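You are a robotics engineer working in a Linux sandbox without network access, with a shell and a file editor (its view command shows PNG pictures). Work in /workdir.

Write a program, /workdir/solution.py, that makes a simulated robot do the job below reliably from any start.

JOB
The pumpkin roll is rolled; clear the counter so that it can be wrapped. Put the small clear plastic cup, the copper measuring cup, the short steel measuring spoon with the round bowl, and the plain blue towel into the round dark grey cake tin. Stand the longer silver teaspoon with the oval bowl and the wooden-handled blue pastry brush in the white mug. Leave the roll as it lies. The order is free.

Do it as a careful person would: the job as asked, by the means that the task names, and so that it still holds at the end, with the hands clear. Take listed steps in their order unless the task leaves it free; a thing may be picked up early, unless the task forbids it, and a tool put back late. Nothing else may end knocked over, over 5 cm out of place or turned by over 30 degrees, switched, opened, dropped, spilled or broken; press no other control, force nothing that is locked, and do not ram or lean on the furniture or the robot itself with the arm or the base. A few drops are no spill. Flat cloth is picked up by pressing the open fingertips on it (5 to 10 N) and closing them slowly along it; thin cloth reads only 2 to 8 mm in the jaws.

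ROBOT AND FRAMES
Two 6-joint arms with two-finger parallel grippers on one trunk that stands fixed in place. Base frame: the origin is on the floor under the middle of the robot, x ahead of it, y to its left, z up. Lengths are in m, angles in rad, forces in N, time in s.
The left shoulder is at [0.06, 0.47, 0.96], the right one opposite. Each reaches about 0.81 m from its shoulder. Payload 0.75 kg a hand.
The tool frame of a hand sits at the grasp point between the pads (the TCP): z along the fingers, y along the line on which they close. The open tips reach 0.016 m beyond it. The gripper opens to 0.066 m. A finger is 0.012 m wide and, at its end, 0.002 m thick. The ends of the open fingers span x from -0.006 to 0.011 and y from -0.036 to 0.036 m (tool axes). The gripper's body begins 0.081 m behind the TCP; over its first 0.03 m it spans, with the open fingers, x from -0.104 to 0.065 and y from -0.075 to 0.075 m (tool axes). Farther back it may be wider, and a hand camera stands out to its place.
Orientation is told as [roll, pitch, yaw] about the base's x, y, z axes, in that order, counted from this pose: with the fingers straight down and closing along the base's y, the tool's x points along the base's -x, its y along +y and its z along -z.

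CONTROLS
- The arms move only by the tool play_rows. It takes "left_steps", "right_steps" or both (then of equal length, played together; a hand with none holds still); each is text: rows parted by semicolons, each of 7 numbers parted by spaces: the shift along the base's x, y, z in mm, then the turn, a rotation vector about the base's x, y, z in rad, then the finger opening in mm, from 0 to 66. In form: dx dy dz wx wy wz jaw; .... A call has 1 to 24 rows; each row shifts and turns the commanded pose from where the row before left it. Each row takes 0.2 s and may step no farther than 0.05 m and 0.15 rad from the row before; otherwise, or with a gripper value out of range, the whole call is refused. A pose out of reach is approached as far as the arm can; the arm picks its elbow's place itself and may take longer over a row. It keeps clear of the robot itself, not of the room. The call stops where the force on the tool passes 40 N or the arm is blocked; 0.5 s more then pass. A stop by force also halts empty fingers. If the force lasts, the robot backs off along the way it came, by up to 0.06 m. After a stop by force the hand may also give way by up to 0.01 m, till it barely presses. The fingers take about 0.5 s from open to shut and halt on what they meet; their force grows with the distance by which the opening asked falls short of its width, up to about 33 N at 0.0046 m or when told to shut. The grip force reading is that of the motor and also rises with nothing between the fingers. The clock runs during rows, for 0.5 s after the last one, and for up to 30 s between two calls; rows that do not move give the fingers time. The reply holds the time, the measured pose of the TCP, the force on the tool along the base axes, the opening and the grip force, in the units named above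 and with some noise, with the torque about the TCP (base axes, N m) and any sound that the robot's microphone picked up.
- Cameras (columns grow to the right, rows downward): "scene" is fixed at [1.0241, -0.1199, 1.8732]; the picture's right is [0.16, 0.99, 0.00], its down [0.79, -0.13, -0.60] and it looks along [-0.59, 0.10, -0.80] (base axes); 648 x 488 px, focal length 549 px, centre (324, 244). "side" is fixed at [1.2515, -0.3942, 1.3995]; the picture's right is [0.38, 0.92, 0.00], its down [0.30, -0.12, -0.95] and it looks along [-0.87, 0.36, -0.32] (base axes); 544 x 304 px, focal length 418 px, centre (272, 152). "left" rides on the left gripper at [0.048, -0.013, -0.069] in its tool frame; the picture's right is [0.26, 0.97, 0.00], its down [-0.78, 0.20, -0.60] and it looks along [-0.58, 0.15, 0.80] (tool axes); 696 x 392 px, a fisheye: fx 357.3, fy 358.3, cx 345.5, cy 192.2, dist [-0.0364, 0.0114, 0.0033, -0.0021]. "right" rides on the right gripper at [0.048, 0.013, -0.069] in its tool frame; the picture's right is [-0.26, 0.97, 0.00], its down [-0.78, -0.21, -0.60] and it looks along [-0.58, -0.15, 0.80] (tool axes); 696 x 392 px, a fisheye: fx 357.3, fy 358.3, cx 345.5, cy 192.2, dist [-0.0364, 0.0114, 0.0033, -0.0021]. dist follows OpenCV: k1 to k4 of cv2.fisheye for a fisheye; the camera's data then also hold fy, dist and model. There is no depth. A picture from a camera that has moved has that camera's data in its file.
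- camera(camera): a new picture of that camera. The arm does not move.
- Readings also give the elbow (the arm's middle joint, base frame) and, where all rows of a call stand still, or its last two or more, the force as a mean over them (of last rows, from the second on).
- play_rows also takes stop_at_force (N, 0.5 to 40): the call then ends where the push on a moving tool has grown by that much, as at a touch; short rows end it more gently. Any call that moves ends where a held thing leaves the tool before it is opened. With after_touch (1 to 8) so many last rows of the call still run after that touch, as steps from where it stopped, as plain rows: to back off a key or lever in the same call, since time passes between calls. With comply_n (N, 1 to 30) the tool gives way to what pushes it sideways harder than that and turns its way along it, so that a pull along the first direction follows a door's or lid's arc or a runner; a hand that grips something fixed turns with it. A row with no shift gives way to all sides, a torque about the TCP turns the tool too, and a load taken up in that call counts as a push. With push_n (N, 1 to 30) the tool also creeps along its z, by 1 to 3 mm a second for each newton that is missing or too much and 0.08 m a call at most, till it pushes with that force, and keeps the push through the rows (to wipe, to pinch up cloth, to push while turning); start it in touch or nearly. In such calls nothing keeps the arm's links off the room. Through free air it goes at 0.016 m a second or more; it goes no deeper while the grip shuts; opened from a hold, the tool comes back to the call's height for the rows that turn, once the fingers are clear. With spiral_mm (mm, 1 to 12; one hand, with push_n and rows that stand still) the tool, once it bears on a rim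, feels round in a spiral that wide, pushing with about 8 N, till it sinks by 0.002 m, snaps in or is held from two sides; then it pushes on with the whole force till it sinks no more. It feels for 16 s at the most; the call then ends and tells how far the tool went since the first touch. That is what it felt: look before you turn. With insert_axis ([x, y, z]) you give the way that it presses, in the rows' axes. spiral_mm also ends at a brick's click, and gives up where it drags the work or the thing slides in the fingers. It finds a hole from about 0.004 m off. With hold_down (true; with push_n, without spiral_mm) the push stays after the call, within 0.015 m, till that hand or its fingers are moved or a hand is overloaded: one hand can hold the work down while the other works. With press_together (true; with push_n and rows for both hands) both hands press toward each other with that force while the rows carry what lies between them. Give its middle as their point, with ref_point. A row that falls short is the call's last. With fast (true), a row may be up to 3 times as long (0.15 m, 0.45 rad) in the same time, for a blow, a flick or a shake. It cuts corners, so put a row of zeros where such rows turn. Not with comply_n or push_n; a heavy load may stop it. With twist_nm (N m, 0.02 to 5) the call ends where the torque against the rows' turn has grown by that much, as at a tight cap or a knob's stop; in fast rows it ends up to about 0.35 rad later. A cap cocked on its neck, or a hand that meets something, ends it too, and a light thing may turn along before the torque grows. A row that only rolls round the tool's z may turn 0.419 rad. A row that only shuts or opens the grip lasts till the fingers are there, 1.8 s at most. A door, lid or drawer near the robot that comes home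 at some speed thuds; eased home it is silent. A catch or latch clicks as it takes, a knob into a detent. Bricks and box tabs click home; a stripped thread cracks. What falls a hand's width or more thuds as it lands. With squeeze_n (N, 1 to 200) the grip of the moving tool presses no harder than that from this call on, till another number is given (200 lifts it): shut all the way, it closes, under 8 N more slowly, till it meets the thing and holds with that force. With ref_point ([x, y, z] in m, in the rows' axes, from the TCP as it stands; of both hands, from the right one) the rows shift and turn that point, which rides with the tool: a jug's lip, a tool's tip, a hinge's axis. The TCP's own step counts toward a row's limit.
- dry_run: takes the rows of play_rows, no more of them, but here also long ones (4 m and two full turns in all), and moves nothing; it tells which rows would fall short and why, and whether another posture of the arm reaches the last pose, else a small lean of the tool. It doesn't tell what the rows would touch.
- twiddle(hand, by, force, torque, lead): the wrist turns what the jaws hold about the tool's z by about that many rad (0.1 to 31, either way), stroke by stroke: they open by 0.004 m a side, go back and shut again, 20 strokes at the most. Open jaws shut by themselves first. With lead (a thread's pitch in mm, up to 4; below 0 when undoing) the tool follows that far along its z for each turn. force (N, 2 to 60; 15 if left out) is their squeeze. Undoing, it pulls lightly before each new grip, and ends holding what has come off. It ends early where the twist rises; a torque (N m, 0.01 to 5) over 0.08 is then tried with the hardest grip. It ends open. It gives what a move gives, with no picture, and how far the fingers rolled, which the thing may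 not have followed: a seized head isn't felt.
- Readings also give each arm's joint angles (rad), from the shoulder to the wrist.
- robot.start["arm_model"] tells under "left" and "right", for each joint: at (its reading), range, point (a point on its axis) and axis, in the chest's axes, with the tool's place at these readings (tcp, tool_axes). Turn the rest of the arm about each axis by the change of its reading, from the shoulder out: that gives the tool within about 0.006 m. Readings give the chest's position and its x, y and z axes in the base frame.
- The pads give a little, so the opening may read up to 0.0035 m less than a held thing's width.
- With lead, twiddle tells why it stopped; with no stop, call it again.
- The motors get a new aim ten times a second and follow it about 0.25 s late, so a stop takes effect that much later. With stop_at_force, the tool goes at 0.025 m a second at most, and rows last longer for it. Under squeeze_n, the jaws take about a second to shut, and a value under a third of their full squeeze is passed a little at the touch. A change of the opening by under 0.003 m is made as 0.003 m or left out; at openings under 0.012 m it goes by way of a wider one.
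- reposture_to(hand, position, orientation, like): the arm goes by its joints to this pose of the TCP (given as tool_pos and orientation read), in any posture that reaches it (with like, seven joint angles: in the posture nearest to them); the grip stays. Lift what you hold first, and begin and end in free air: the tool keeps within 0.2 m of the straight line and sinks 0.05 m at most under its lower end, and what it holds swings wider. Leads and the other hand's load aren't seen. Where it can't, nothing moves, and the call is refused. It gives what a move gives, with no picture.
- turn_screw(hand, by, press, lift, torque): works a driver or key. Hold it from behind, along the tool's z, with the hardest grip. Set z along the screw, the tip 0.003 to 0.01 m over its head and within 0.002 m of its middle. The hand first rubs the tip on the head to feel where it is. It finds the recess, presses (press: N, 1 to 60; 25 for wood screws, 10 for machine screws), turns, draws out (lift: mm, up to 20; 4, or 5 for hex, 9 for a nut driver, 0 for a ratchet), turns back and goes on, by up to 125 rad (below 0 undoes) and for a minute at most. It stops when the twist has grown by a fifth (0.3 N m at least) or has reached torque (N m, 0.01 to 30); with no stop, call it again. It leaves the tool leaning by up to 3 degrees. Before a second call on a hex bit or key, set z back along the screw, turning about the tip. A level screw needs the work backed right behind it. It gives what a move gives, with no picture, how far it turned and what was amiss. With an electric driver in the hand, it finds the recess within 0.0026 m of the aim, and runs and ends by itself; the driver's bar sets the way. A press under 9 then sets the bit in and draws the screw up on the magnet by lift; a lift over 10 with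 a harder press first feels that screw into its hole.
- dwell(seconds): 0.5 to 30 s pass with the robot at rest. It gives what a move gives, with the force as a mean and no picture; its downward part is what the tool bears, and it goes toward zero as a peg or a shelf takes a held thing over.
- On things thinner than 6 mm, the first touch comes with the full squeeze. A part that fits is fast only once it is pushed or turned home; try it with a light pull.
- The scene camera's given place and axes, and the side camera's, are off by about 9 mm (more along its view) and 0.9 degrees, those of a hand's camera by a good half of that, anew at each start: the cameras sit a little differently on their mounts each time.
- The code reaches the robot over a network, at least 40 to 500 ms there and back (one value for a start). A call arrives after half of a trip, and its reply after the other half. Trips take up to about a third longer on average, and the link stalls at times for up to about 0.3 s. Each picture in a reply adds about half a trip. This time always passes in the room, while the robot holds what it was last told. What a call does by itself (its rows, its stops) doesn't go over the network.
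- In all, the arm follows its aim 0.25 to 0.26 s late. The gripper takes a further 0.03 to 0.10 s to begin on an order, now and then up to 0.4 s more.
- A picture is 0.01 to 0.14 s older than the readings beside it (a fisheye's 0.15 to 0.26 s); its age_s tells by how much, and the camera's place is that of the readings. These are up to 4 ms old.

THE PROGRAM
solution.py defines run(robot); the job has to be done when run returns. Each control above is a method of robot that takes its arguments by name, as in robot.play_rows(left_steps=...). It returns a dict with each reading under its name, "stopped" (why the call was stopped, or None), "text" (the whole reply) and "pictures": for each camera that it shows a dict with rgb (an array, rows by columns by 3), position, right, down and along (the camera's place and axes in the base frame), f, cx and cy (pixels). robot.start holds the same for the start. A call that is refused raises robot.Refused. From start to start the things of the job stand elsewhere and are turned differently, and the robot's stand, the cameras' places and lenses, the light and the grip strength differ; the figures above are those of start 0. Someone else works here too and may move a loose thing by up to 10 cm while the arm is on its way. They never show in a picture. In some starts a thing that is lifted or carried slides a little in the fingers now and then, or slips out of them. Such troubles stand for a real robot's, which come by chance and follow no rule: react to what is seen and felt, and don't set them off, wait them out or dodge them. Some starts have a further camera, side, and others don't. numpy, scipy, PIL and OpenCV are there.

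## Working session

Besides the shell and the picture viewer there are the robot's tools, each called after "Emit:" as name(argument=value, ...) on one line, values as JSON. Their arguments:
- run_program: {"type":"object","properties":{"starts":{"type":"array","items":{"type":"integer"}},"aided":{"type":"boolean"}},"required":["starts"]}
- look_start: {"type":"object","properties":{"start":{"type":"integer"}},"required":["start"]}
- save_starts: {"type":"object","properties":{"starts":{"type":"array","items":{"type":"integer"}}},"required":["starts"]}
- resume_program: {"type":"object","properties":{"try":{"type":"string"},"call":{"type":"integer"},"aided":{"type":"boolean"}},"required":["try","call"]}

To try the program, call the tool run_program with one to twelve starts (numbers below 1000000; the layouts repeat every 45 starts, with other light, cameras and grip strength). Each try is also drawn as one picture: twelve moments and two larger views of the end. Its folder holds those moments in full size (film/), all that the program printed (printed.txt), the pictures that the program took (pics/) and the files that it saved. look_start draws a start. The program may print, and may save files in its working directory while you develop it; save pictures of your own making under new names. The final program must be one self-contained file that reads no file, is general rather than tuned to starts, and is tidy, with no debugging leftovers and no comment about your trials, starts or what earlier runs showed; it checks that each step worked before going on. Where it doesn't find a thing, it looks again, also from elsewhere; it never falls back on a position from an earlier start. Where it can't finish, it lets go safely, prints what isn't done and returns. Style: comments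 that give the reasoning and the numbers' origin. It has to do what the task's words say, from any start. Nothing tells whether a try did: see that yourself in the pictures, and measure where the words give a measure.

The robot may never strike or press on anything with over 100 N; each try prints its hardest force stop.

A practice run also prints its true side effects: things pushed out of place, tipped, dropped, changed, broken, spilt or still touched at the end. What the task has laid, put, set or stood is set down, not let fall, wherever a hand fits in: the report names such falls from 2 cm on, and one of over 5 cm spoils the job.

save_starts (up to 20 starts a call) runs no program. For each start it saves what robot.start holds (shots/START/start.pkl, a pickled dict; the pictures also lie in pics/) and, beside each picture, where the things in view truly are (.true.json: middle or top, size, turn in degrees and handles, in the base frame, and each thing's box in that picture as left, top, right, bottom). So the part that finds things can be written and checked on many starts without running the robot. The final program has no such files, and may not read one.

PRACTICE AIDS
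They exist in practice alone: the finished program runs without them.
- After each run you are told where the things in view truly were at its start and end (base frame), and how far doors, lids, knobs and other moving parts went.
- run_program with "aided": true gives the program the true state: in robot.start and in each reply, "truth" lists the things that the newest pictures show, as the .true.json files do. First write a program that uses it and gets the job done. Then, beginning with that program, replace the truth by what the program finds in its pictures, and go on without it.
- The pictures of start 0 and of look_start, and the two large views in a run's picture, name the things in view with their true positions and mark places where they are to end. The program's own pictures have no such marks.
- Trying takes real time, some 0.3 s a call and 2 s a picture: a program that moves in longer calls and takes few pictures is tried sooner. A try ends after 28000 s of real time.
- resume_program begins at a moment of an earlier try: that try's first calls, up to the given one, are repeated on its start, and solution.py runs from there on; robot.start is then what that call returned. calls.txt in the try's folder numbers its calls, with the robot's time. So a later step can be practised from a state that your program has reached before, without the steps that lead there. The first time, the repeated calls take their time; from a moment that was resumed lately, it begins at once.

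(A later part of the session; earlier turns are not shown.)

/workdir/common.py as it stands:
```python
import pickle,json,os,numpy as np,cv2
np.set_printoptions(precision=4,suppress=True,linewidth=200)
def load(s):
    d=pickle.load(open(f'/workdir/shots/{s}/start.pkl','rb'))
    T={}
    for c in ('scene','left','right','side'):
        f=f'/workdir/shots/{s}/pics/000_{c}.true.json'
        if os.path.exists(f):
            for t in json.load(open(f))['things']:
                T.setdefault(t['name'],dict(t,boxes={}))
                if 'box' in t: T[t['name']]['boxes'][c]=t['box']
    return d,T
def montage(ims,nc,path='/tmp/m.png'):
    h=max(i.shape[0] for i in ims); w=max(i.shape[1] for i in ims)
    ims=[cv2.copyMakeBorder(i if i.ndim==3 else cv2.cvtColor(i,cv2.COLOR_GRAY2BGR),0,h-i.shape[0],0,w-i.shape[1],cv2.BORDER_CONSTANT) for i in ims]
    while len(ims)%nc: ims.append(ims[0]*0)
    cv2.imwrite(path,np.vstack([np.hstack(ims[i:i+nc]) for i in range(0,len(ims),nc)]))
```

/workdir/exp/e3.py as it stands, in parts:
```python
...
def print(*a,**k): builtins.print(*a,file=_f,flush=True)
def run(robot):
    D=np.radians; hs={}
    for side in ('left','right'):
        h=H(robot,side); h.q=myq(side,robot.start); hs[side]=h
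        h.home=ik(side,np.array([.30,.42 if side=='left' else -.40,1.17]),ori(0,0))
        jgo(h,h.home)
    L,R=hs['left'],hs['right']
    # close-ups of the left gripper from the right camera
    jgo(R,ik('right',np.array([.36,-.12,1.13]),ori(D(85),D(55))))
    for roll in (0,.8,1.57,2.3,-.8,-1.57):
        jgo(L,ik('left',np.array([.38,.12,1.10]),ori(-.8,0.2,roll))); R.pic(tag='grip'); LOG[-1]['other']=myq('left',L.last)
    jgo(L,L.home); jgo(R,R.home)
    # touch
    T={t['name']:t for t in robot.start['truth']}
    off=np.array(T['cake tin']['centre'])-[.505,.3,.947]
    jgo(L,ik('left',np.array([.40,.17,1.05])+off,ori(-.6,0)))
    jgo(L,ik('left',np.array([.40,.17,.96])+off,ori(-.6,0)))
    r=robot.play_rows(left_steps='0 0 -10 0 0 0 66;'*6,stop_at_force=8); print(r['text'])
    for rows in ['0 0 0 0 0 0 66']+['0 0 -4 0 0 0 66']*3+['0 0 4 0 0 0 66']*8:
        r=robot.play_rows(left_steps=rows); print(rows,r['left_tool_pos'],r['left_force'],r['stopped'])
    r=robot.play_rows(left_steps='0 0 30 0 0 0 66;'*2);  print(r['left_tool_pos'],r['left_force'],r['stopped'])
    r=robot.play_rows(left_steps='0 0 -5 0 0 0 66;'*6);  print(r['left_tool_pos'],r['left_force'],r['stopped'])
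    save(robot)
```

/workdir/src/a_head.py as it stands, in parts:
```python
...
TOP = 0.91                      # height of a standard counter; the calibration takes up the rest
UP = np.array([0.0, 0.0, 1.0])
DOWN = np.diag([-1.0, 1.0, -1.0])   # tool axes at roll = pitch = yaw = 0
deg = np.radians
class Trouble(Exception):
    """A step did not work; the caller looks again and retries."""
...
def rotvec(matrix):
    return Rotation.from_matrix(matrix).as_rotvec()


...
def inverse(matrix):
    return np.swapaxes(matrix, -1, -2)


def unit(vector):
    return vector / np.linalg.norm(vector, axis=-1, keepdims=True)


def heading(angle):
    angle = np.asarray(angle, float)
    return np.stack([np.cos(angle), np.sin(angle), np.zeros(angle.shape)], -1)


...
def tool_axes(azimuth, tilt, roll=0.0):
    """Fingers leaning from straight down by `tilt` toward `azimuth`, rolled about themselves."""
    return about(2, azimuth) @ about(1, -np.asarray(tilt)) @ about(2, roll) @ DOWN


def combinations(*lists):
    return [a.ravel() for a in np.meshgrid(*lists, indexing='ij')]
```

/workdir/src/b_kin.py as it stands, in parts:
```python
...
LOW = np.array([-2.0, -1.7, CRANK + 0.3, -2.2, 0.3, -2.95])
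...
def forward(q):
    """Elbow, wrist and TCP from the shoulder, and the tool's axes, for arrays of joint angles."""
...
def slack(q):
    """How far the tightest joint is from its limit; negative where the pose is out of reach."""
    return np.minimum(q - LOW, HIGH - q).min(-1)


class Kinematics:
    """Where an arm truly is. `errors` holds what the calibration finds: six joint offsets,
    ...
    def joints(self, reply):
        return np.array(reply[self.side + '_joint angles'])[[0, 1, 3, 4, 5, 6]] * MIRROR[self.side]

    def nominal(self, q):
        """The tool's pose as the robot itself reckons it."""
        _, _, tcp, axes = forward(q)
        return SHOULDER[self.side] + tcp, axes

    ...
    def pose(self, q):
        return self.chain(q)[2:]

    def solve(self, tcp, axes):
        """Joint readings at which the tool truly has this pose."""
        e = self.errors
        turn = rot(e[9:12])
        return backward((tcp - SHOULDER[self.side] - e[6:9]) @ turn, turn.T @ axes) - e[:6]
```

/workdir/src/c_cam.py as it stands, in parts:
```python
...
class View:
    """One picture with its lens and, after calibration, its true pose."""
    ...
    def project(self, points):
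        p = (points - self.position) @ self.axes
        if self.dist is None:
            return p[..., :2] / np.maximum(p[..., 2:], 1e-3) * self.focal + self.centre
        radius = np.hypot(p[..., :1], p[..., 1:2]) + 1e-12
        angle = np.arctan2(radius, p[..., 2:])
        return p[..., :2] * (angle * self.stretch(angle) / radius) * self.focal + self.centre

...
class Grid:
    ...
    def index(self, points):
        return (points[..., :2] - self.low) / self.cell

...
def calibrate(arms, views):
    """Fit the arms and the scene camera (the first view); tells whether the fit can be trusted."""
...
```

View /tmp/m.png

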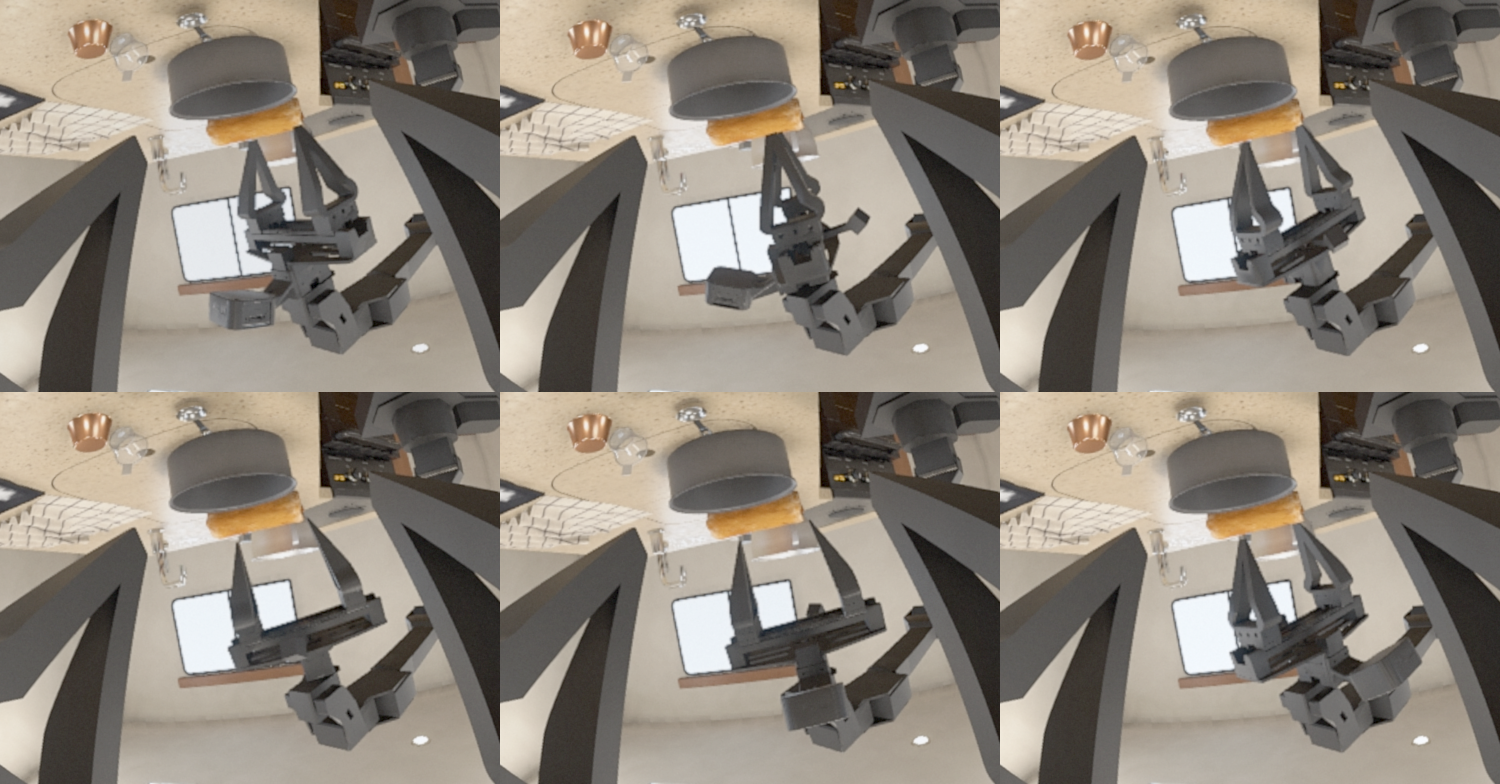

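```bash
cd /workdir/src && cat > d_room.py <<'E'

# ---------------------------------------------------------------- room for the hand

OPEN = 0.066


def box(x, y, z, spacing):
    """Points on the faces of a box."""
    axes = [np.linspace(a, b, int(np.ceil((b - a) / spacing)) + 1) for a, b in (x, y, z)]
    points = np.stack(combinations(*axes), -1)
    return points[((points == points.min(0)) | (points == points.max(0))).any(1)]


# Corners of the finger on the tool's +y side, y counted from its pad.
FINGER = np.array([[-.004, 0, .016], [.008, 0, .016], [-.004, .002, .016], [.008, .002, .016],
                   [-.018, 0, -.081], [.018, 0, -.081], [-.018, .022, -.081], [.018, .022, -.081],
                   [.028, 0, -.06], [.028, .018, -.06]])


def finger_points(opening):
    shares = np.linspace(0, 1, 11)[:, None, None] ** 1.5
    tips, bases = FINGER[[0, 1, 2, 3, 1, 3]], FINGER[4:]
    one = (tips + shares * (bases - tips)).reshape(-1, 3) + (0, opening / 2, 0)
    return np.vstack([one, one * (1, -1, 1)])


def palm_points(side):
    """The finger rail, the camera, the housing opposite it and the motor, in tool axes."""
    y = -.013 if side == 'left' else .013
    return np.vstack([box((-.022, .022), (-.075, .075), (-.115, -.081), .019),
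                      box((.04, .066), (y - .012, y + .012), (-.09, -.064), .014),
                      box((-.106, -.055), (-.024, .024), (-.15, -.1), .026),
                      box((-.03, .03), (-.03, .03), (-.2, -.14), .03)])


def ring_distance(points, centre, inner, outer, top):
    """Distance from an upright tube on the counter, or from a solid cylinder if inner < 0."""
    radius = np.hypot(points[..., 0] - centre[0], points[..., 1] - centre[1])
    sideways, above = np.maximum(radius - outer, inner - radius), points[..., 2] - top
    return (np.hypot(np.maximum(sideways, 0), np.maximum(above, 0))
            + np.minimum(np.maximum(sideways, above), 0))

E
cat > e_arm.py <<'E'

# ---------------------------------------------------------------- moving an arm

class Arm(Kinematics):
    """Moves the tool to true poses, making up for the lag of the soft joints."""

    # Measured between command and reading: each joint trails by its friction band.
    BAND = np.array([.003, .016, .007, .003, .004, .004])

    def __init__(self, robot, side):
        super().__init__(side)
        self.robot = robot
        self.palm = palm_points(side)
        self.jaw = OPEN                 # the opening that is asked for
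        self.aim = None                 # the commanded pose, while it is known
        self.sense = np.zeros(6)        # the way each joint last turned
        self.trim = np.zeros(6)         # what the lag model has lately missed
        self.read(robot.start)

    def read(self, reply):
        self.reply = reply
        self.q = self.joints(reply)
        self.opening = reply[self.side + '_opening']

    def lag(self, q, sense):
        """By how much the command has to lead; the arm's weight sags shoulder and elbow."""
        elbow, wrist, tcp, _ = forward(q)
        levers = np.array([elbow, wrist, tcp])[:, :2] @ heading(q[0])[:2]
        return self.BAND * sense + self.trim - (0, levers @ (.026, .03, .014), .006, 0, 0, 0)

    def sync(self):
        """Rows are steps from the commanded pose, which a stop leaves unknown: set it anew."""
        self.sense[:], self.trim[:] = 0, 0
        tcp, axes = self.nominal(self.q + self.lag(self.q, 0))
        self.read(self.robot.reposture_to(
            hand=self.side, position=tcp.tolist(), like=list(self.reply[self.side + '_joint angles']),
            orientation=Rotation.from_matrix(axes @ DOWN).as_euler('xyz').tolist()))
        self.aim = tcp, axes

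    def play(self, rows, **options):
        """Play rows of (shift, turn, opening); gives the reason if they were stopped."""
        text = ['%.3f %.3f %.3f %.5f %.5f %.5f %.1f' % (*shift * 1000, *turn, jaw * 1000)
                for shift, turn, jaw in rows]
        for part in np.array_split(text, -(-len(text) // 24)):
            self.read(self.robot.play_rows(**{self.side + '_steps': ';'.join(part)}, **options))
            if self.reply['stopped']:
                self.aim = None
                return self.reply['stopped']
        return None

    def follow(self, path, step=0.035, **options):
        """Go through joint waypoints at about `step` a row, easing in and out."""
        if self.aim is None:
            self.sync()
        path = densify(np.vstack([self.q, path]))
        tcp, axes = self.nominal(path)
        effort = np.maximum(np.linalg.norm(np.diff(tcp, axis=0), axis=1), np.linalg.norm(
            rotvec(axes[1:] @ inverse(axes[:-1])), axis=1) * 0.27)
        effort = np.r_[0, np.cumsum(effort + 1e-9)]
        speeds = np.r_[0.5, np.ones(int(effort[-1] / step)), 0.6, 0.2]
        rows, turned = [], path[0].copy()
        for mark in np.cumsum(speeds) / speeds.sum() * effort[-1]:
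            q = np.array([np.interp(mark, effort, joint) for joint in path.T])
            moving = np.abs(q - turned) > 0.0016        # one count of the encoders
            self.sense[moving], turned[moving] = np.sign(q - turned)[moving], q[moving]
            aim = self.nominal(q + self.lag(q, self.sense))
            shift, turn = aim[0] - self.aim[0], rotvec(aim[1] @ self.aim[1].T)
            parts = int(max(np.linalg.norm(shift) / 0.049, np.linalg.norm(turn) / 0.148)) + 1
            rows += [(shift / parts, turn / parts, self.jaw)] * parts
            self.aim = aim
        return self.play(rows, **options)

    def settle(self, goal, tolerance=0.0015, tries=4):
        """Work off the rest of the error to these joint angles; gives what is left of it."""
        tcp, axes = self.pose(goal)
        while True:
            now = self.pose(self.q)
            miss = max(np.linalg.norm(now[0] - tcp), 0.1 * np.linalg.norm(rotvec(now[1] @ axes.T)))
            if miss < tolerance or tries == 0:
                return miss
            tries -= 1
            # A joint that fell short needs more lead; one that must turn back gets its band.
            error = goal - self.q
            self.trim = np.clip(self.trim + error * np.where(error * self.sense > 0, 0.9, 0.3),
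                                -0.012, 0.012)
            if self.follow([goal]):
                raise Trouble('the hand was stopped while settling')

    def set_jaw(self, opening, **options):
        self.jaw = opening
        return self.play([(np.zeros(3), np.zeros(3), opening)], **options)

    def picture(self):
        return View(self.robot.camera(camera=self.side)['pictures'][self.side], self)


def densify(path, step=0.04):
    """Joint waypoints no more than `step` apart."""
    pieces = [np.linspace(a, b, int(np.abs(b - a).max() / step) + 2)[1:]
              for a, b in zip(path, path[1:])]
    return np.vstack([path[:1], *pieces])

E
cat > ../exp/e5.py <<'E'
import pickle
np.set_printoptions(precision=1,suppress=True,linewidth=200)
def looks(arm,target,roll,avoid=(),distance=.26):
    az,tilt,r=combinations(np.arange(-3,3.1,.25),deg(np.arange(0,66,8)),np.arange(0,6.2,.4))
    axes=tool_axes(az,tilt,r); y=-.013 if arm.side=='left' else .013
    ray=axes@unit(np.array([-.33,-6*y,.94]))
    tcp=target-distance*ray-axes@np.array([.048,y,-.069])
    q=arm.solve(tcp,axes)
    low=(tcp[:,None]+np.vstack([arm.palm,FINGER])@inverse(axes))[...,2].min(1)
    ok=(slack(q)>.05)&(low>1.04)
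    cost=np.arccos(-ray[:,2])+.5*np.abs(q[:,5]-roll)+.1*np.abs(q[:,3])
    for a in avoid: cost+=np.maximum(0,.6-np.arccos(np.clip(ray@a,-1,1)))*3
    i=np.argmin(np.where(ok,cost,1e9)); assert ok[i]
    return q[i],ray[i]
def dump(v): return dict(rgb=v.rgb,focal=v.focal,centre=v.centre,dist=v.dist,position=v.position,axes=v.axes,side=v.arm and v.arm.side,q=getattr(v,'q',None),opening=getattr(v,'opening',None),tool=v.arm and v.arm.pose(v.q))
def run(robot):
    out=open('out.txt','w'); P=lambda *a: print(*a,file=out,flush=True)
    T={t['name']:t for t in robot.start['truth']}
    off=np.array(T['cake tin']['centre'])-[.505,.3,.947]; off[2]=0
    L,R=arms=[Arm(robot,'left'),Arm(robot,'right')]; V=[]
    home={a:a.solve(np.array([.30,.42 if a is L else -.40,1.17]),DOWN) for a in arms}
    for a in arms: a.follow([home[a]])
    S=View(robot.camera(camera='scene')['pictures']['scene'])
    for a,targets in (L,[(.5,.5,0),(.5,.3,1.6),(.58,.12,2.6),(.42,.15,0),(.58,.05,-1.3),(.45,.03,-2.6),(.52,.1,-.6)]),(R,[(.58,-.25,0),(.6,-.15,1.6),(.45,-.08,2.6),(.55,0,0),(.42,.05,-1.3),(.6,-.05,-2.6),(.52,-.12,-.6)]):
        for x,y,roll in targets:
            q,_=looks(a,np.array([x,y,TOP]),roll); a.follow([q]); robot.dwell(seconds=1); V.append(a.picture())
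        a.follow([home[a]])
    P('cal',calibrate(arms,[S]+V),L.errors*1000,R.errors*1000)
    D=dict(scene=dump(S),survey=[dump(v) for v in V],close=[],hand=[],own=[],truth=T)
    for name in ('small clear cup','steel measuring spoon','teaspoon','pastry brush','mug'):
        a=R if name=='mug' else L; seen=[]
        if name=='mug': L.follow([home[L]])
        for k in range(4):
            q,ray=looks(a,np.array(T[name]['centre']),a.q[5],seen,.22 if name!='mug' else .24); seen.append(ray)
            a.follow([q]); robot.dwell(seconds=1); D['close'].append(dict(dump(a.picture()),name=name))
    for a in arms:
        a.follow([a.solve(np.array([.48,.1 if a is L else -.12,1.1])+off,tool_axes(-.7 if a is L else .7,.2))])
        for o in (.066,.045,.025,0.,.066): a.set_jaw(o); robot.dwell(seconds=.6); D['own'].append(dump(a.picture()))
        a.follow([home[a]])
    R.follow([R.solve(np.array([.36,-.10,1.16]),tool_axes(deg(85),deg(58),2.9))])
    for roll in np.arange(-2.6,2.7,.52):
        L.follow([L.solve(np.array([.38,.12,1.08]),tool_axes(-.8,.2,roll))]); D['hand'].append(dict(dump(R.picture()),other=L.pose(L.q)))
    for a in arms: a.follow([home[a]])
    pickle.dump(D,open('data.pkl','wb'))
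    # envelope and settling, on the free counter beyond the mug
    for tilt,roll,xy in [(0,0,(.5,-.16)),(30,0,(.62,-.16)),(50,0,(.62,-.16)),(60,0,(.62,-.16)),(70,0,(.62,-.16)),(50,2.9,(.62,-.16)),(60,2.9,(.62,-.16))]:
        xy=np.array([*xy,0])+off; axes=tool_axes(.35,deg(tilt),roll)
        qs=[R.solve(xy+UP*z,axes) for z in (1.1,1.0,.985,.975,.9)]
        if min(slack(np.array(qs)))<0: P('skip',tilt,roll,slack(np.array(qs))); continue
        R.follow(qs[:1]); R.follow(qs[1:2]); P(tilt,roll,'err',(R.pose(R.q)[0]-R.pose(qs[1])[0])*1000)
        for k in range(3): m=R.settle(qs[1],.001,1); P('    ',(R.pose(R.q)[0]-R.pose(qs[1])[0])*1000,round(m*1000,1))
        R.follow(qs[2:3]); P('    ',(R.pose(R.q)[0]-R.pose(qs[2])[0])*1000)
        s=R.follow([R.solve(xy+UP*z,axes) for z in np.arange(.98,.9,-.01)],step=.005,stop_at_force=8)
        p,A=R.pose(R.q); P('   stop',s,(p-xy-UP*TOP)*1000,'finger',(((p+finger_points(OPEN)@A.T)[:,2].min()-TOP)*1000).round(1),'palm',(((p+R.palm@A.T)[:,2].min()-TOP)*1000).round(1),R.reply['right_force'])
        t=R.reply['time']; R.sync(); P('   sync',round(R.reply['time']-t,1),(R.pose(R.q)[0]-p)*1000,R.reply['right_force'])
        R.follow(qs[1::-1])
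    R.follow([home[R]])
E
cd .. && cat src/a_head.py src/b_kin.py src/c_cam.py src/d_room.py src/e_arm.py exp/e5.py > solution.py
```

```text
(no output)
```

Emit:
run_program(starts=[0], aided=true)

```text
start 0: the program crashed; ended at 114 s after 61 calls; force stops 0; side effects: none; picture: runs/008_start0/film.png
truly, at the start (base frame, m): small clear cup middle [0.595, 0.117, 0.936], turned 132.0 degrees; cake tin middle [0.505, 0.3, 0.947], turned 90.0 degrees; copper measuring cup middle [0.618, 0.079, 0.925], turned 78.0 degrees; steel measuring spoon middle [0.5, 0.134, 0.917], turned 90.0 degrees; plain tea towel middle [0.519, 0.51, 0.912], its own corners [[0.621, 0.429, 0.91], [0.622, 0.435, 0.912], [0.614, 0.433, 0.914], [0.612, 0.431, 0.916]], 26% lying open; teaspoon middle [0.4, 0.08, 0.917], turned -180.0 degrees; mug middle [0.61, -0.032, 0.957], turned -171.0 degrees; pastry brush middle [0.43, 0.01, 0.916], turned 180.0 degrees; dial middle [0.56, -0.31, 0.958], turned to 0.0 degrees (shut 0.0, open 355.0); kitchen timer middle [0.56, -0.31, 0.927], turned 100.0 degrees; stand mixer speed dial middle [0.625, -0.667, 1.198], turned to 0.0 degrees (shut 0.0, open 120.0); kitchen scale middle [0.64, -0.46, 0.919], turned 90.0 degrees; left sink cover middle [0.62, 0.307, 0.903], turned 90.0 degrees
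truly, at the end (base frame, m): small clear cup middle [0.595, 0.117, 0.936], turned 132.0 degrees; cake tin middle [0.505, 0.3, 0.947], turned 90.0 degrees; copper measuring cup middle [0.618, 0.079, 0.925], turned 78.0 degrees; steel measuring spoon middle [0.5, 0.134, 0.917], turned 90.0 degrees; plain tea towel middle [0.519, 0.51, 0.912], its own corners [[0.621, 0.429, 0.91], [0.622, 0.435, 0.912], [0.614, 0.433, 0.914], [0.612, 0.431, 0.916]], 26% lying open; teaspoon middle [0.4, 0.08, 0.917], turned -180.0 degrees; mug middle [0.61, -0.032, 0.957], turned -171.0 degrees; pastry brush middle [0.43, 0.01, 0.916], turned 180.0 degrees; left sink cover middle [0.62, 0.307, 0.903], turned 90.0 degrees; dial middle [0.56, -0.31, 0.958], turned to 0.0 degrees (shut 0.0, open 355.0); kitchen timer middle [0.56, -0.31, 0.927], turned 100.0 degrees; stand mixer speed dial middle [0.625, -0.667, 1.198], turned to 0.0 degrees (shut 0.0, open 120.0); pill vial cap middle [0.75, -0.25, 0.984], turned 90.0 degrees; kitchen scale middle [0.64, -0.46, 0.919], turned 90.0 degrees; red pill vial middle [0.75, -0.25, 0.949], turned 90.0 degrees
truly, parts that move: dial turns from 0 (shut) to 355 (open) degrees: 0 at the start, 0 to 0 on the way, 0 at the end; stand mixer speed dial turns from 0 (shut) to 120 (open) degrees: 0 at the start, 0 to 0 on the way, 0 at the end; kitchen scale tare button slides from 0 (shut) to 2 (open) mm: -0 at the start, -0 to -0 on the way, -0 at the end
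Traceback (most recent call last):
  File "solution.py", line 561, in run
    q,ray=looks(a,np.array(T[name]['centre']),a.q[5],seen,.22 if name!='mug' else .24); seen.append(ray)
          ~~~~~^^^^^^^^^^^^^^^^^^^^^^^^^^^^^^^^^^^^^^^^^^^^^^^^^^^^^^^^^^^^^^^^^^^^^^^
  File "solution.py", line 540, in looks
    i=np.argmin(np.where(ok,cost,1e9)); assert ok[i]
                                               ~~^^^
AssertionError
```

```bash
cd /workdir && python - <<'E'
s=open('exp/e5.py').read()
s=s.replace("az,tilt,r=combinations(np.arange(-3,3.1,.25),deg(np.arange(0,66,8)),np.arange(0,6.2,.4))","az,tilt,r,d=combinations(np.arange(-3,3.1,.3),deg(np.arange(0,66,9)),np.arange(0,6.2,.45),distance+np.array([0,.03,.06]))")
s=s.replace("tcp=target-distance*ray","tcp=target-d[:,None]*ray").replace("+.1*np.abs(q[:,3])","+.1*np.abs(q[:,3])+5*d").replace("(low>1.04)","(low>1.03)")
s=s.replace("np.vstack([arm.palm,FINGER])","np.vstack([arm.palm[::4],FINGER])")
open('exp/e5.py','w').write(s)
E
cat runs/008_start0/out.txt; cat src/a_head.py src/b_kin.py src/c_cam.py src/d_room.py src/e_arm.py exp/e5.py > solution.py
```

```text
cal True [ 13.3   6.1   2.3 -53.5  25.8 -26.7   0.3   1.8   1.1  -1.   -7.2   4.5   1.1  -0.5  -2.4   1.5   1.6  -0.8] [-8.8 -0.5 -1.3 38.  27.3 -5.6 -0.3 -1.9 -1.3  4.2  0.7 -3.   2.1  1.7 -4.3  1.   1.6 -0.4]
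```

Emit:
run_program(starts=[0], aided=true)

```text
start 0: the program ran to its end; ended at 281 s after 172 calls; force stops 0; side effects: none; picture: runs/009_start0/film.png
truly, at the start (base frame, m): small clear cup middle [0.595, 0.117, 0.936], turned 132.0 degrees; cake tin middle [0.505, 0.3, 0.947], turned 90.0 degrees; copper measuring cup middle [0.618, 0.079, 0.925], turned 78.0 degrees; steel measuring spoon middle [0.5, 0.134, 0.917], turned 90.0 degrees; plain tea towel middle [0.519, 0.51, 0.912], its own corners [[0.621, 0.429, 0.91], [0.622, 0.435, 0.912], [0.614, 0.433, 0.914], [0.612, 0.431, 0.916]], 26% lying open; teaspoon middle [0.4, 0.08, 0.917], turned -180.0 degrees; mug middle [0.61, -0.032, 0.957], turned -171.0 degrees; pastry brush middle [0.43, 0.01, 0.916], turned 180.0 degrees; dial middle [0.56, -0.31, 0.958], turned to 0.0 degrees (shut 0.0, open 355.0); kitchen timer middle [0.56, -0.31, 0.927], turned 100.0 degrees; stand mixer speed dial middle [0.625, -0.667, 1.198], turned to 0.0 degrees (shut 0.0, open 120.0); kitchen scale middle [0.64, -0.46, 0.919], turned 90.0 degrees; left sink cover middle [0.62, 0.307, 0.903], turned 90.0 degrees
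truly, at the end (base frame, m): small clear cup middle [0.595, 0.117, 0.936], turned 132.0 degrees; cake tin middle [0.505, 0.3, 0.947], turned 90.0 degrees; copper measuring cup middle [0.618, 0.079, 0.925], turned 78.0 degrees; steel measuring spoon middle [0.5, 0.134, 0.917], turned 90.0 degrees; plain tea towel middle [0.519, 0.51, 0.912], its own corners [[0.621, 0.429, 0.91], [0.622, 0.435, 0.912], [0.614, 0.433, 0.914], [0.612, 0.431, 0.916]], 26% lying open; teaspoon middle [0.4, 0.08, 0.917], turned -180.0 degrees; mug middle [0.61, -0.032, 0.957], turned -171.0 degrees; pastry brush middle [0.43, 0.01, 0.916], turned 180.0 degrees; dial middle [0.56, -0.31, 0.958], turned to 0.0 degrees (shut 0.0, open 355.0); kitchen timer middle [0.56, -0.31, 0.927], turned 100.0 degrees; pumpkin roll middle [0.53, 0.681, 0.945]; stand mixer speed dial middle [0.625, -0.667, 1.198], turned to 0.0 degrees (shut 0.0, open 120.0); kitchen scale middle [0.64, -0.46, 0.919], turned 90.0 degrees; left sink cover middle [0.62, 0.307, 0.903], turned 90.0 degrees
truly, parts that move: dial turns from 0 (shut) to 355 (open) degrees: 0 at the start, 0 to 0 on the way, 0 at the end; stand mixer speed dial turns from 0 (shut) to 120 (open) degrees: 0 at the start, 0 to 0 on the way, 0 at the end; kitchen scale tare button slides from 0 (shut) to 2 (open) mm: -0 at the start, -0 to -0 on the way, -0 at the end
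```

```bash
cd /workdir && cat runs/009_start0/out.txt; cat > dev.py <<'E'
import sys,pickle,time,glob,json,os
_src=''.join(open(f).read() for f in sorted(glob.glob('/workdir/src/[a-z]_*.py')))
open('/tmp/all.py','w').write(_src)
exec(compile(_src,'/tmp/all.py','exec'))
from common import montage
np.set_printoptions(precision=3,suppress=True,linewidth=200)
class _A: pass
def undump(d):
    v=View.__new__(View); v.__dict__.update(d); v.arm=None
    if d.get('side'):
        v.arm=_A(); v.arm.side=d['side']
    return v
def crop(v,c,half,up,size=260):
    """virtual pinhole looking at c"""
    z=unit(c-v.position); x=unit(np.cross(z,up)); y=np.cross(z,x)
    g=np.linspace(-half,half,size); P=c+g[None,:,None]*x+g[:,None,None]*y
    im=cv2.remap(v.rgb[...,::-1],v.project(P).astype(np.float32),None,cv2.INTER_CUBIC).copy()
    dist=np.linalg.norm(c-v.position)
    def proj(Q):
        d=Q-v.position; return (np.stack([d@x,d@y],-1)*(dist/(d@z))[...,None]/half+1)*(size-1)/2
    return im,proj
E
python - <<'E'
from dev import *
D=pickle.load(open('runs/009_start0/data.pkl','rb'))
montage([cv2.resize(d['rgb'][...,::-1],None,fx=.6,fy=.6,interpolation=cv2.INTER_AREA) for d in D['survey']],4)
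E
```

```text
cal True [ 12.1   6.1   1.7 -50.   27.1 -28.    0.3   1.6   0.4  -3.8  -5.6   4.1   1.1  -0.6  -2.7   1.7   1.2  -0.8] [-8.8  1.8 -3.6 37.6 27.6 -6.  -0.4 -1.8 -1.2  4.7  0.8 -3.   2.3  1.7 -4.6  1.   1.7 -0.3]
skip 0 0 [-0.3  0.1  0.2  0.3  0.4]
skip 30 0 [-0.3  0.2  0.3  0.3  0.4]
skip 50 0 [ 0.5  0.2  0.1  0.1 -0. ]
skip 60 0 [ 0.2 -0.1 -0.1 -0.1 -0.1]
skip 70 0 [-0.  -0.1 -0.1 -0.1 -0.4]
skip 50 2.9 [ 0.3  0.2  0.1  0.1 -0. ]
skip 60 2.9 [ 0.2 -0.1 -0.1 -0.1 -0.1]
```

View /tmp/m.png

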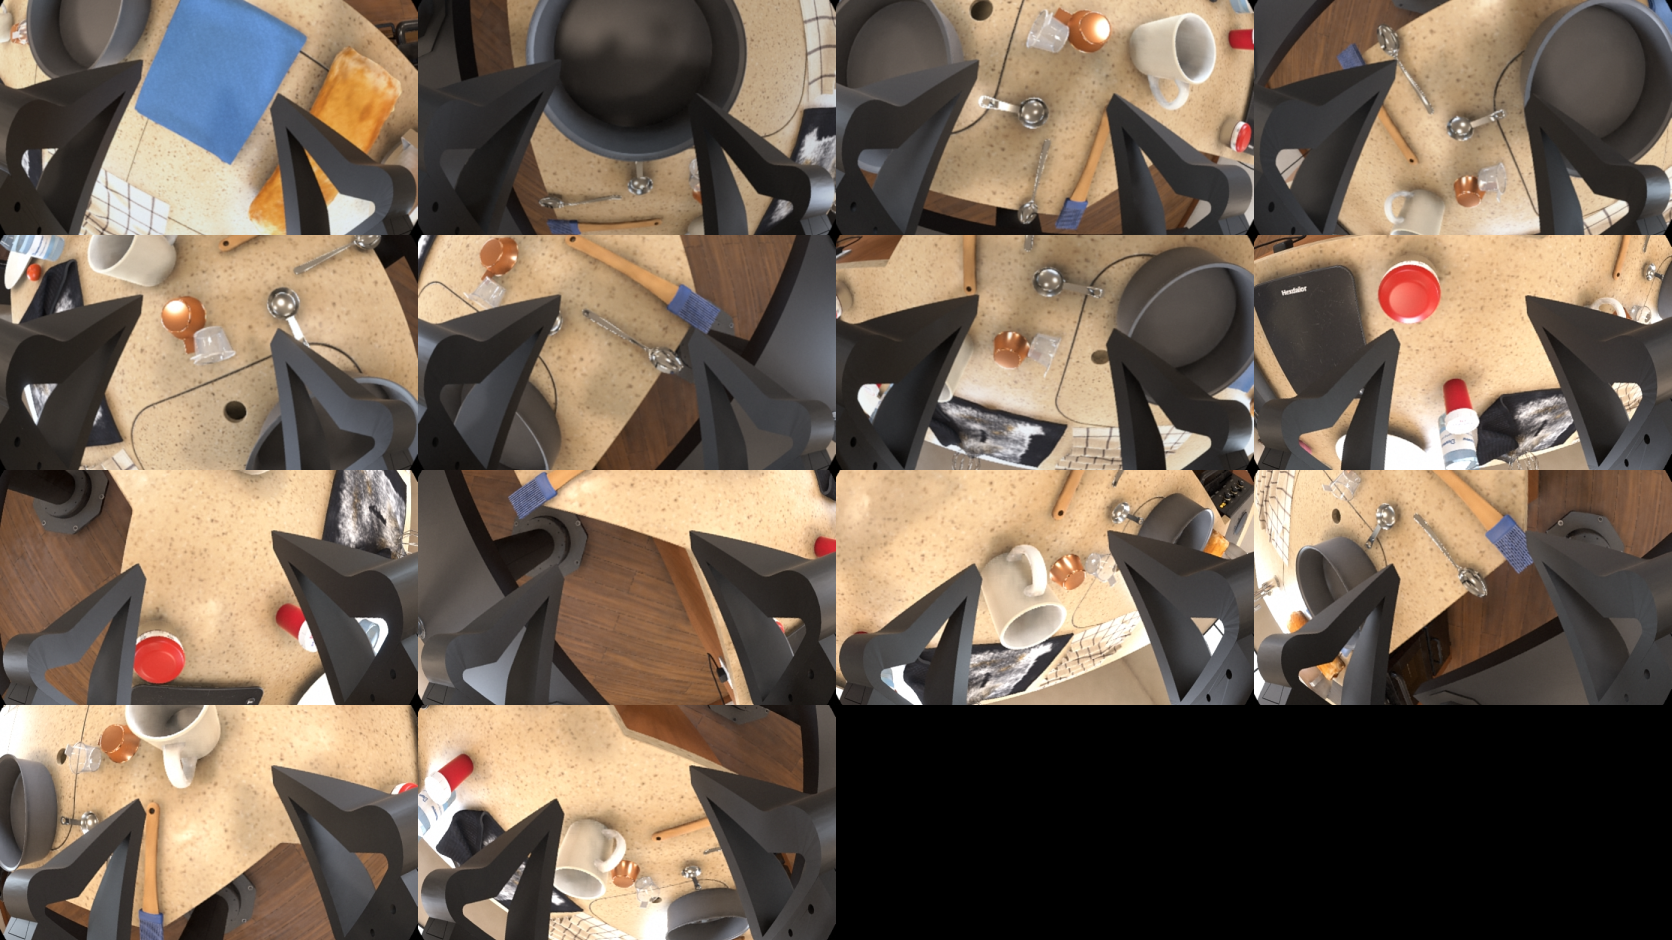

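```bash
cd /workdir && cat > t_hand.py <<'E'
from dev import *
D=pickle.load(open('runs/009_start0/data.pkl','rb'))
ims=[]
for d in D['hand'][:]:
    v=undump(d); p,A=d['other']
    im,proj=crop(v,p+A@[0,0,-.075],.125,A[:,2],400)
    im=(255*(im/255.)**0.55).astype(np.uint8)
    for P,c in ((finger_points(OPEN),(0,0,255)),(palm_points('left'),(0,255,0))):
        for u in proj(p+P@A.T): cv2.circle(im,tuple(int(x*16) for x in u),14,c,-1,cv2.LINE_AA,4)
    ims.append(im)
montage(ims,4)
E
python t_hand.py
```

```text
(no output)
```

View /tmp/m.png

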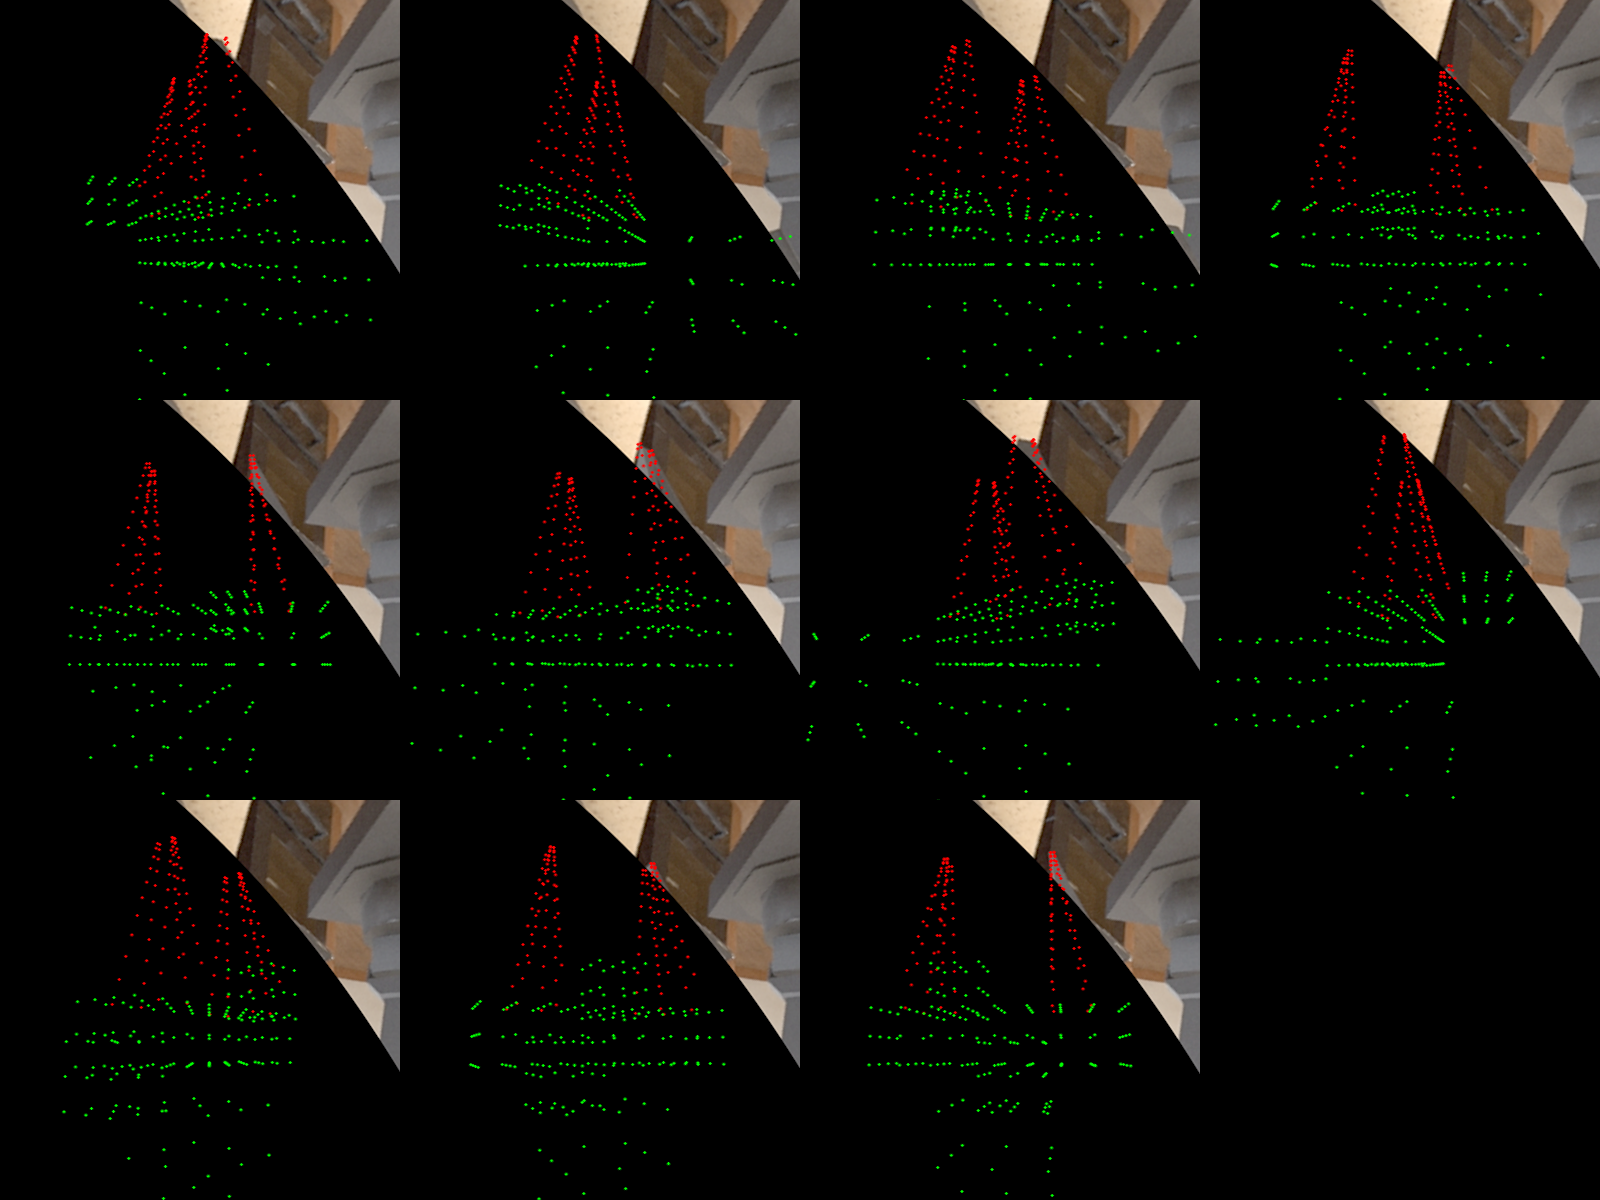

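```bash
cd /workdir && python - <<'E'
s=open('exp/e5.py').read()
a=s.index("    for name in ('small clear cup'"); b=s.index("    R.follow([R.solve(np.array([.36")
s=s[:a]+s[b:]
s=s.replace("np.array([.36,-.10,1.16]),tool_axes(deg(85),deg(58),2.9)","np.array([.36,-.12,1.13]),tool_axes(deg(85),deg(55))").replace("np.array([.38,.12,1.08])","np.array([.38,.12,1.10])")
s=s.replace("[(0,0,(.5,-.16)),(30,0,(.62,-.16)),(50,0,(.62,-.16)),(60,0,(.62,-.16)),(70,0,(.62,-.16)),(50,2.9,(.62,-.16)),(60,2.9,(.62,-.16))]","[(0,0,(.51,-.17)),(30,0,(.62,-.17)),(45,0,(.66,-.15)),(58,0,(.715,-.14)),(68,0,(.735,-.13)),(50,2.9,(.69,-.145)),(62,2.9,(.725,-.135))]")
s=s.replace("axes=tool_axes(.35,deg(tilt),roll)","axes=tool_axes(.46,deg(tilt),roll); LOW[4]=.12")
s=s.replace("qs=[R.solve(xy+UP*z,axes) for z in (1.1,1.0,.985,.975,.9)]","qs=[R.solve(xy+UP*z,axes) for z in (1.1,1.0,.985,.975,.92)]; qs[0]=R.solve(xy+UP*1.09-.06*heading(.46),axes)")
s=s.replace("if min(slack(np.array(qs)))<0:","if min(slack(np.array(qs)))<-.05:").replace("P('skip',tilt,roll,slack(np.array(qs)))","P('skip',tilt,roll,slack(np.array(qs))*100)")
open('exp/e6.py','w').write(s)
from dev import *
k=Kinematics('right'); LOW[4]=.12
for tilt,roll,xy in [(0,0,(.51,-.17)),(30,0,(.62,-.17)),(45,0,(.66,-.15)),(58,0,(.715,-.14)),(68,0,(.735,-.13)),(50,2.9,(.69,-.145)),(62,2.9,(.725,-.135))]:
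    xy=np.array([*xy,0]);axes=tool_axes(.46,deg(tilt),roll)
    qs=[k.solve(xy+UP*z,axes) for z in (1.1,1.0,.985,.975,.92)]; qs[0]=k.solve(xy+UP*1.09-.06*heading(.46),axes); print(slack(np.array(qs)))
E
cat src/a_head.py src/b_kin.py src/c_cam.py src/d_room.py src/e_arm.py exp/e6.py > solution.py
```

```text
[0.204 0.136 0.219 0.265 0.403]
[0.45  0.328 0.383 0.416 0.41 ]
[0.563 0.406 0.415 0.411 0.366]
[0.465 0.256 0.269 0.264 0.195]
[ 0.209  0.178  0.137  0.111 -0.016]
[0.083 0.082 0.084 0.085 0.094]
[0.071 0.07  0.072 0.074 0.086]
```

Emit:
run_program(starts=[0], aided=true)

```text
start 0: the program ran to its end; ended at 247 s after 139 calls; force stops 0; side effects: none; picture: runs/010_start0/film.png
truly, at the start (base frame, m): small clear cup middle [0.595, 0.117, 0.936], turned 132.0 degrees; cake tin middle [0.505, 0.3, 0.947], turned 90.0 degrees; copper measuring cup middle [0.618, 0.079, 0.925], turned 78.0 degrees; steel measuring spoon middle [0.5, 0.134, 0.917], turned 90.0 degrees; plain tea towel middle [0.519, 0.51, 0.912], its own corners [[0.621, 0.429, 0.91], [0.622, 0.435, 0.912], [0.614, 0.433, 0.914], [0.612, 0.431, 0.916]], 26% lying open; teaspoon middle [0.4, 0.08, 0.917], turned -180.0 degrees; mug middle [0.61, -0.032, 0.957], turned -171.0 degrees; pastry brush middle [0.43, 0.01, 0.916], turned 180.0 degrees; dial middle [0.56, -0.31, 0.958], turned to 0.0 degrees (shut 0.0, open 355.0); kitchen timer middle [0.56, -0.31, 0.927], turned 100.0 degrees; stand mixer speed dial middle [0.625, -0.667, 1.198], turned to 0.0 degrees (shut 0.0, open 120.0); kitchen scale middle [0.64, -0.46, 0.919], turned 90.0 degrees; left sink cover middle [0.62, 0.307, 0.903], turned 90.0 degrees
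truly, at the end (base frame, m): small clear cup middle [0.595, 0.117, 0.936], turned 132.0 degrees; cake tin middle [0.505, 0.3, 0.947], turned 90.0 degrees; copper measuring cup middle [0.618, 0.079, 0.925], turned 78.0 degrees; steel measuring spoon middle [0.5, 0.134, 0.917], turned 90.0 degrees; plain tea towel middle [0.519, 0.51, 0.912], its own corners [[0.621, 0.429, 0.91], [0.622, 0.435, 0.912], [0.614, 0.433, 0.914], [0.612, 0.431, 0.916]], 26% lying open; teaspoon middle [0.4, 0.08, 0.917], turned -180.0 degrees; mug middle [0.686, -0.066, 0.957], turned -166.0 degrees; pastry brush middle [0.43, 0.01, 0.916], turned 180.0 degrees; dial middle [0.56, -0.31, 0.958], turned to 0.0 degrees (shut 0.0, open 355.0); kitchen timer middle [0.56, -0.31, 0.927], turned 100.0 degrees; pumpkin roll middle [0.53, 0.681, 0.945]; stand mixer speed dial middle [0.625, -0.667, 1.198], turned to 0.0 degrees (shut 0.0, open 120.0); kitchen scale middle [0.64, -0.46, 0.919], turned 90.0 degrees; left sink cover middle [0.62, 0.307, 0.903], turned 90.0 degrees
truly, parts that move: dial turns from 0 (shut) to 355 (open) degrees: 0 at the start, 0 to 0 on the way, 0 at the end; stand mixer speed dial turns from 0 (shut) to 120 (open) degrees: 0 at the start, 0 to 0 on the way, 0 at the end; kitchen scale tare button slides from 0 (shut) to 2 (open) mm: -0 at the start, -0 to -0 on the way, -0 at the end
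```

```bash
cd /workdir && cat runs/010_start0/out.txt; sed -i 's/009_start0/010_start0/' t_hand.py; python t_hand.py; ls runs/010_start0 runs/010_start0/film; tail -5 runs/010_start0/calls.txt | cut -c1-200
```

```text
cal True [ 12.4   5.7   1.8 -50.4  26.5 -27.3   0.3   1.7   0.5  -3.1  -5.1   4.2   1.2  -0.5  -3.    1.8   1.5  -0.8] [-8.7  0.6 -2.5 37.8 27.5 -5.6 -0.3 -1.8 -1.1  4.5  1.  -3.   2.2  1.6 -4.5  1.   1.7 -0.3]
0 0 err [ 0.7 -2.1  4.5]
     [-0.4  1.1  1.7] 2.1
     [ 1.  -1.  -5.9] 6.0
     [-1.2  1.7 -4. ] 4.5
     [ 1.1  0.  -3.5]
   stop stopped in row 15 (right hand): the force on the tool changed by as much as was asked; the commanded pose now lies on the row's line, as far along as the tool got [-1.6 -0.1 19.1] finger 3.0 palm 83.2 [-19.0, -14.2, -4.7]
   sync 0.9 [ 0.3  0.2 -0. ] [17.9, 12.7, 3.5]
30 0 err [ 0.2 -1.   5. ]
     [-0.4  0.7  0.7] 1.1
     [ 0.4 -0.3 -1.7] 1.8
     [-2.5  1.  -2.8] 3.9
     [0.3 0.3 0.4]
   stop stopped in row 16 (right hand): the force on the tool changed by as much as was asked; the commanded pose now lies on the row's line, as far along as the tool got [ 0.8 -3.  19.2] finger 1.1 palm 42.1 [-16.2, -9.1, -4.1]
   sync 0.8 [-1.  -0.6 -0.1] [-4.0, -2.6, -3.8]
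45 0 err [ 0.5 -1.6  5.3]
     [-0.7  0.1 -0.3] 0.7
     [-0.7  0.1 -0.3] 0.7
     [-0.7  0.1 -0.3] 0.7
     [-0.5  1.3 -0.1]
   stop stopped in row 1 (right hand): the force on the tool changed by as much as was asked; the commanded pose now lies on the row's line, as far along as the tool got [-1.4  1.4 71.3] finger 54.2 palm 70.8 [-10.9, -5.8, -4.7]
   sync 0.9 [-0.5 -0.3 -0.6] [-1.0, -1.0, -4.0]
58 0 err [ 0.2 -2.1  5.8]
     [ 1.2 -0.1  4.2] 4.4
     [ 0.2 -0.6 -2.4] 2.5
     [-0.5 -1.2 -4.3] 4.5
     [ 0.6 -0.6  2. ]
   stop stopped in row 18 (right hand): the force on the tool changed by as much as was asked; the commanded pose now lies on the row's line, as far along as the tool got [ 0.6  3.1 16.3] finger 1.2 palm -7.7 [-1.0, -1.3, -0.6]
   sync 0.9 [-0.3 -0.2 -0.7] [9.1, 5.0, -0.6]
68 0 err [ 0.2 -2.4 14.3]
     [ 2.8 -2.4 12.9] 13.4
     [ 1.8 -2.9 11.7] 12.2
     [ 1.9 -3.2 12.3] 12.9
     [ 2.5 -3.4 26.9]
   stop stopped in row 1 (right hand): the force on the tool changed by as much as was asked; the commanded pose now lies on the row's line, as far along as the tool got [  2.3  -3.5 102.4] finger 88.9 palm 61.4 [-13.6, -6.3, -3.7]
   sync 0.8 [-0.2 -0.3 -0.3] [-4.0, -4.1, -2.9]
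50 2.9 err [-1.2 -1.7  4.4]
     [1.4 0.4 2.5] 2.9
     [-0.1  1.1 -0.6] 1.3
     [ 0.6 -0.4  0. ] 0.7
     [0.2 0.4 1.2]
   stop stopped in row 4 (right hand): the force on the tool changed by as much as was asked; the commanded pose now lies on the row's line, as far along as the tool got [-0.   0.2 62.4] finger 43.0 palm 43.0 [0.8, 0.4, -0.6]
   sync 0.9 [-0.2 -0.1 -0.3] [11.3, 6.1, 0.6]
62 2.9 err [-0.4 -1.1  4.7]
     [ 0.8 -0.9  3.1] 3.3
     [ 1.7 -0.6  1.3] 2.2
     [ 0.7 -0.9  2.5] 2.7
     [ 2.6 -2.1 16.2]
   stop stopped in row 1 (right hand): the force on the tool changed by as much as was asked; the commanded pose now lies on the row's line, as far along as the tool got [ 2.2 -2.1 91.9] finger 73.2 palm 38.4 [-19.3, -9.6, -4.4]
   sync 0.8 [-0.  -0.   0.4] [21.9, 12.7, 2.4]
runs/010_start0:
calls.txt
data.pkl
film
film.png
out.txt
pics
printed.txt
solution.py

runs/010_start0/film:
00_0s.png
01_15s.png
02_32s.png
03_51s.png
04_67s.png
05_86s.png
06_108s.png
07_128s.png
08_155s.png
09_183s.png
10_216s.png
11_247s.png
135 237.2 s play_rows
136 238.0 s reposture_to
137 239.8 s play_rows
138 243.4 s play_rows
139 247.0 s play_rows
```

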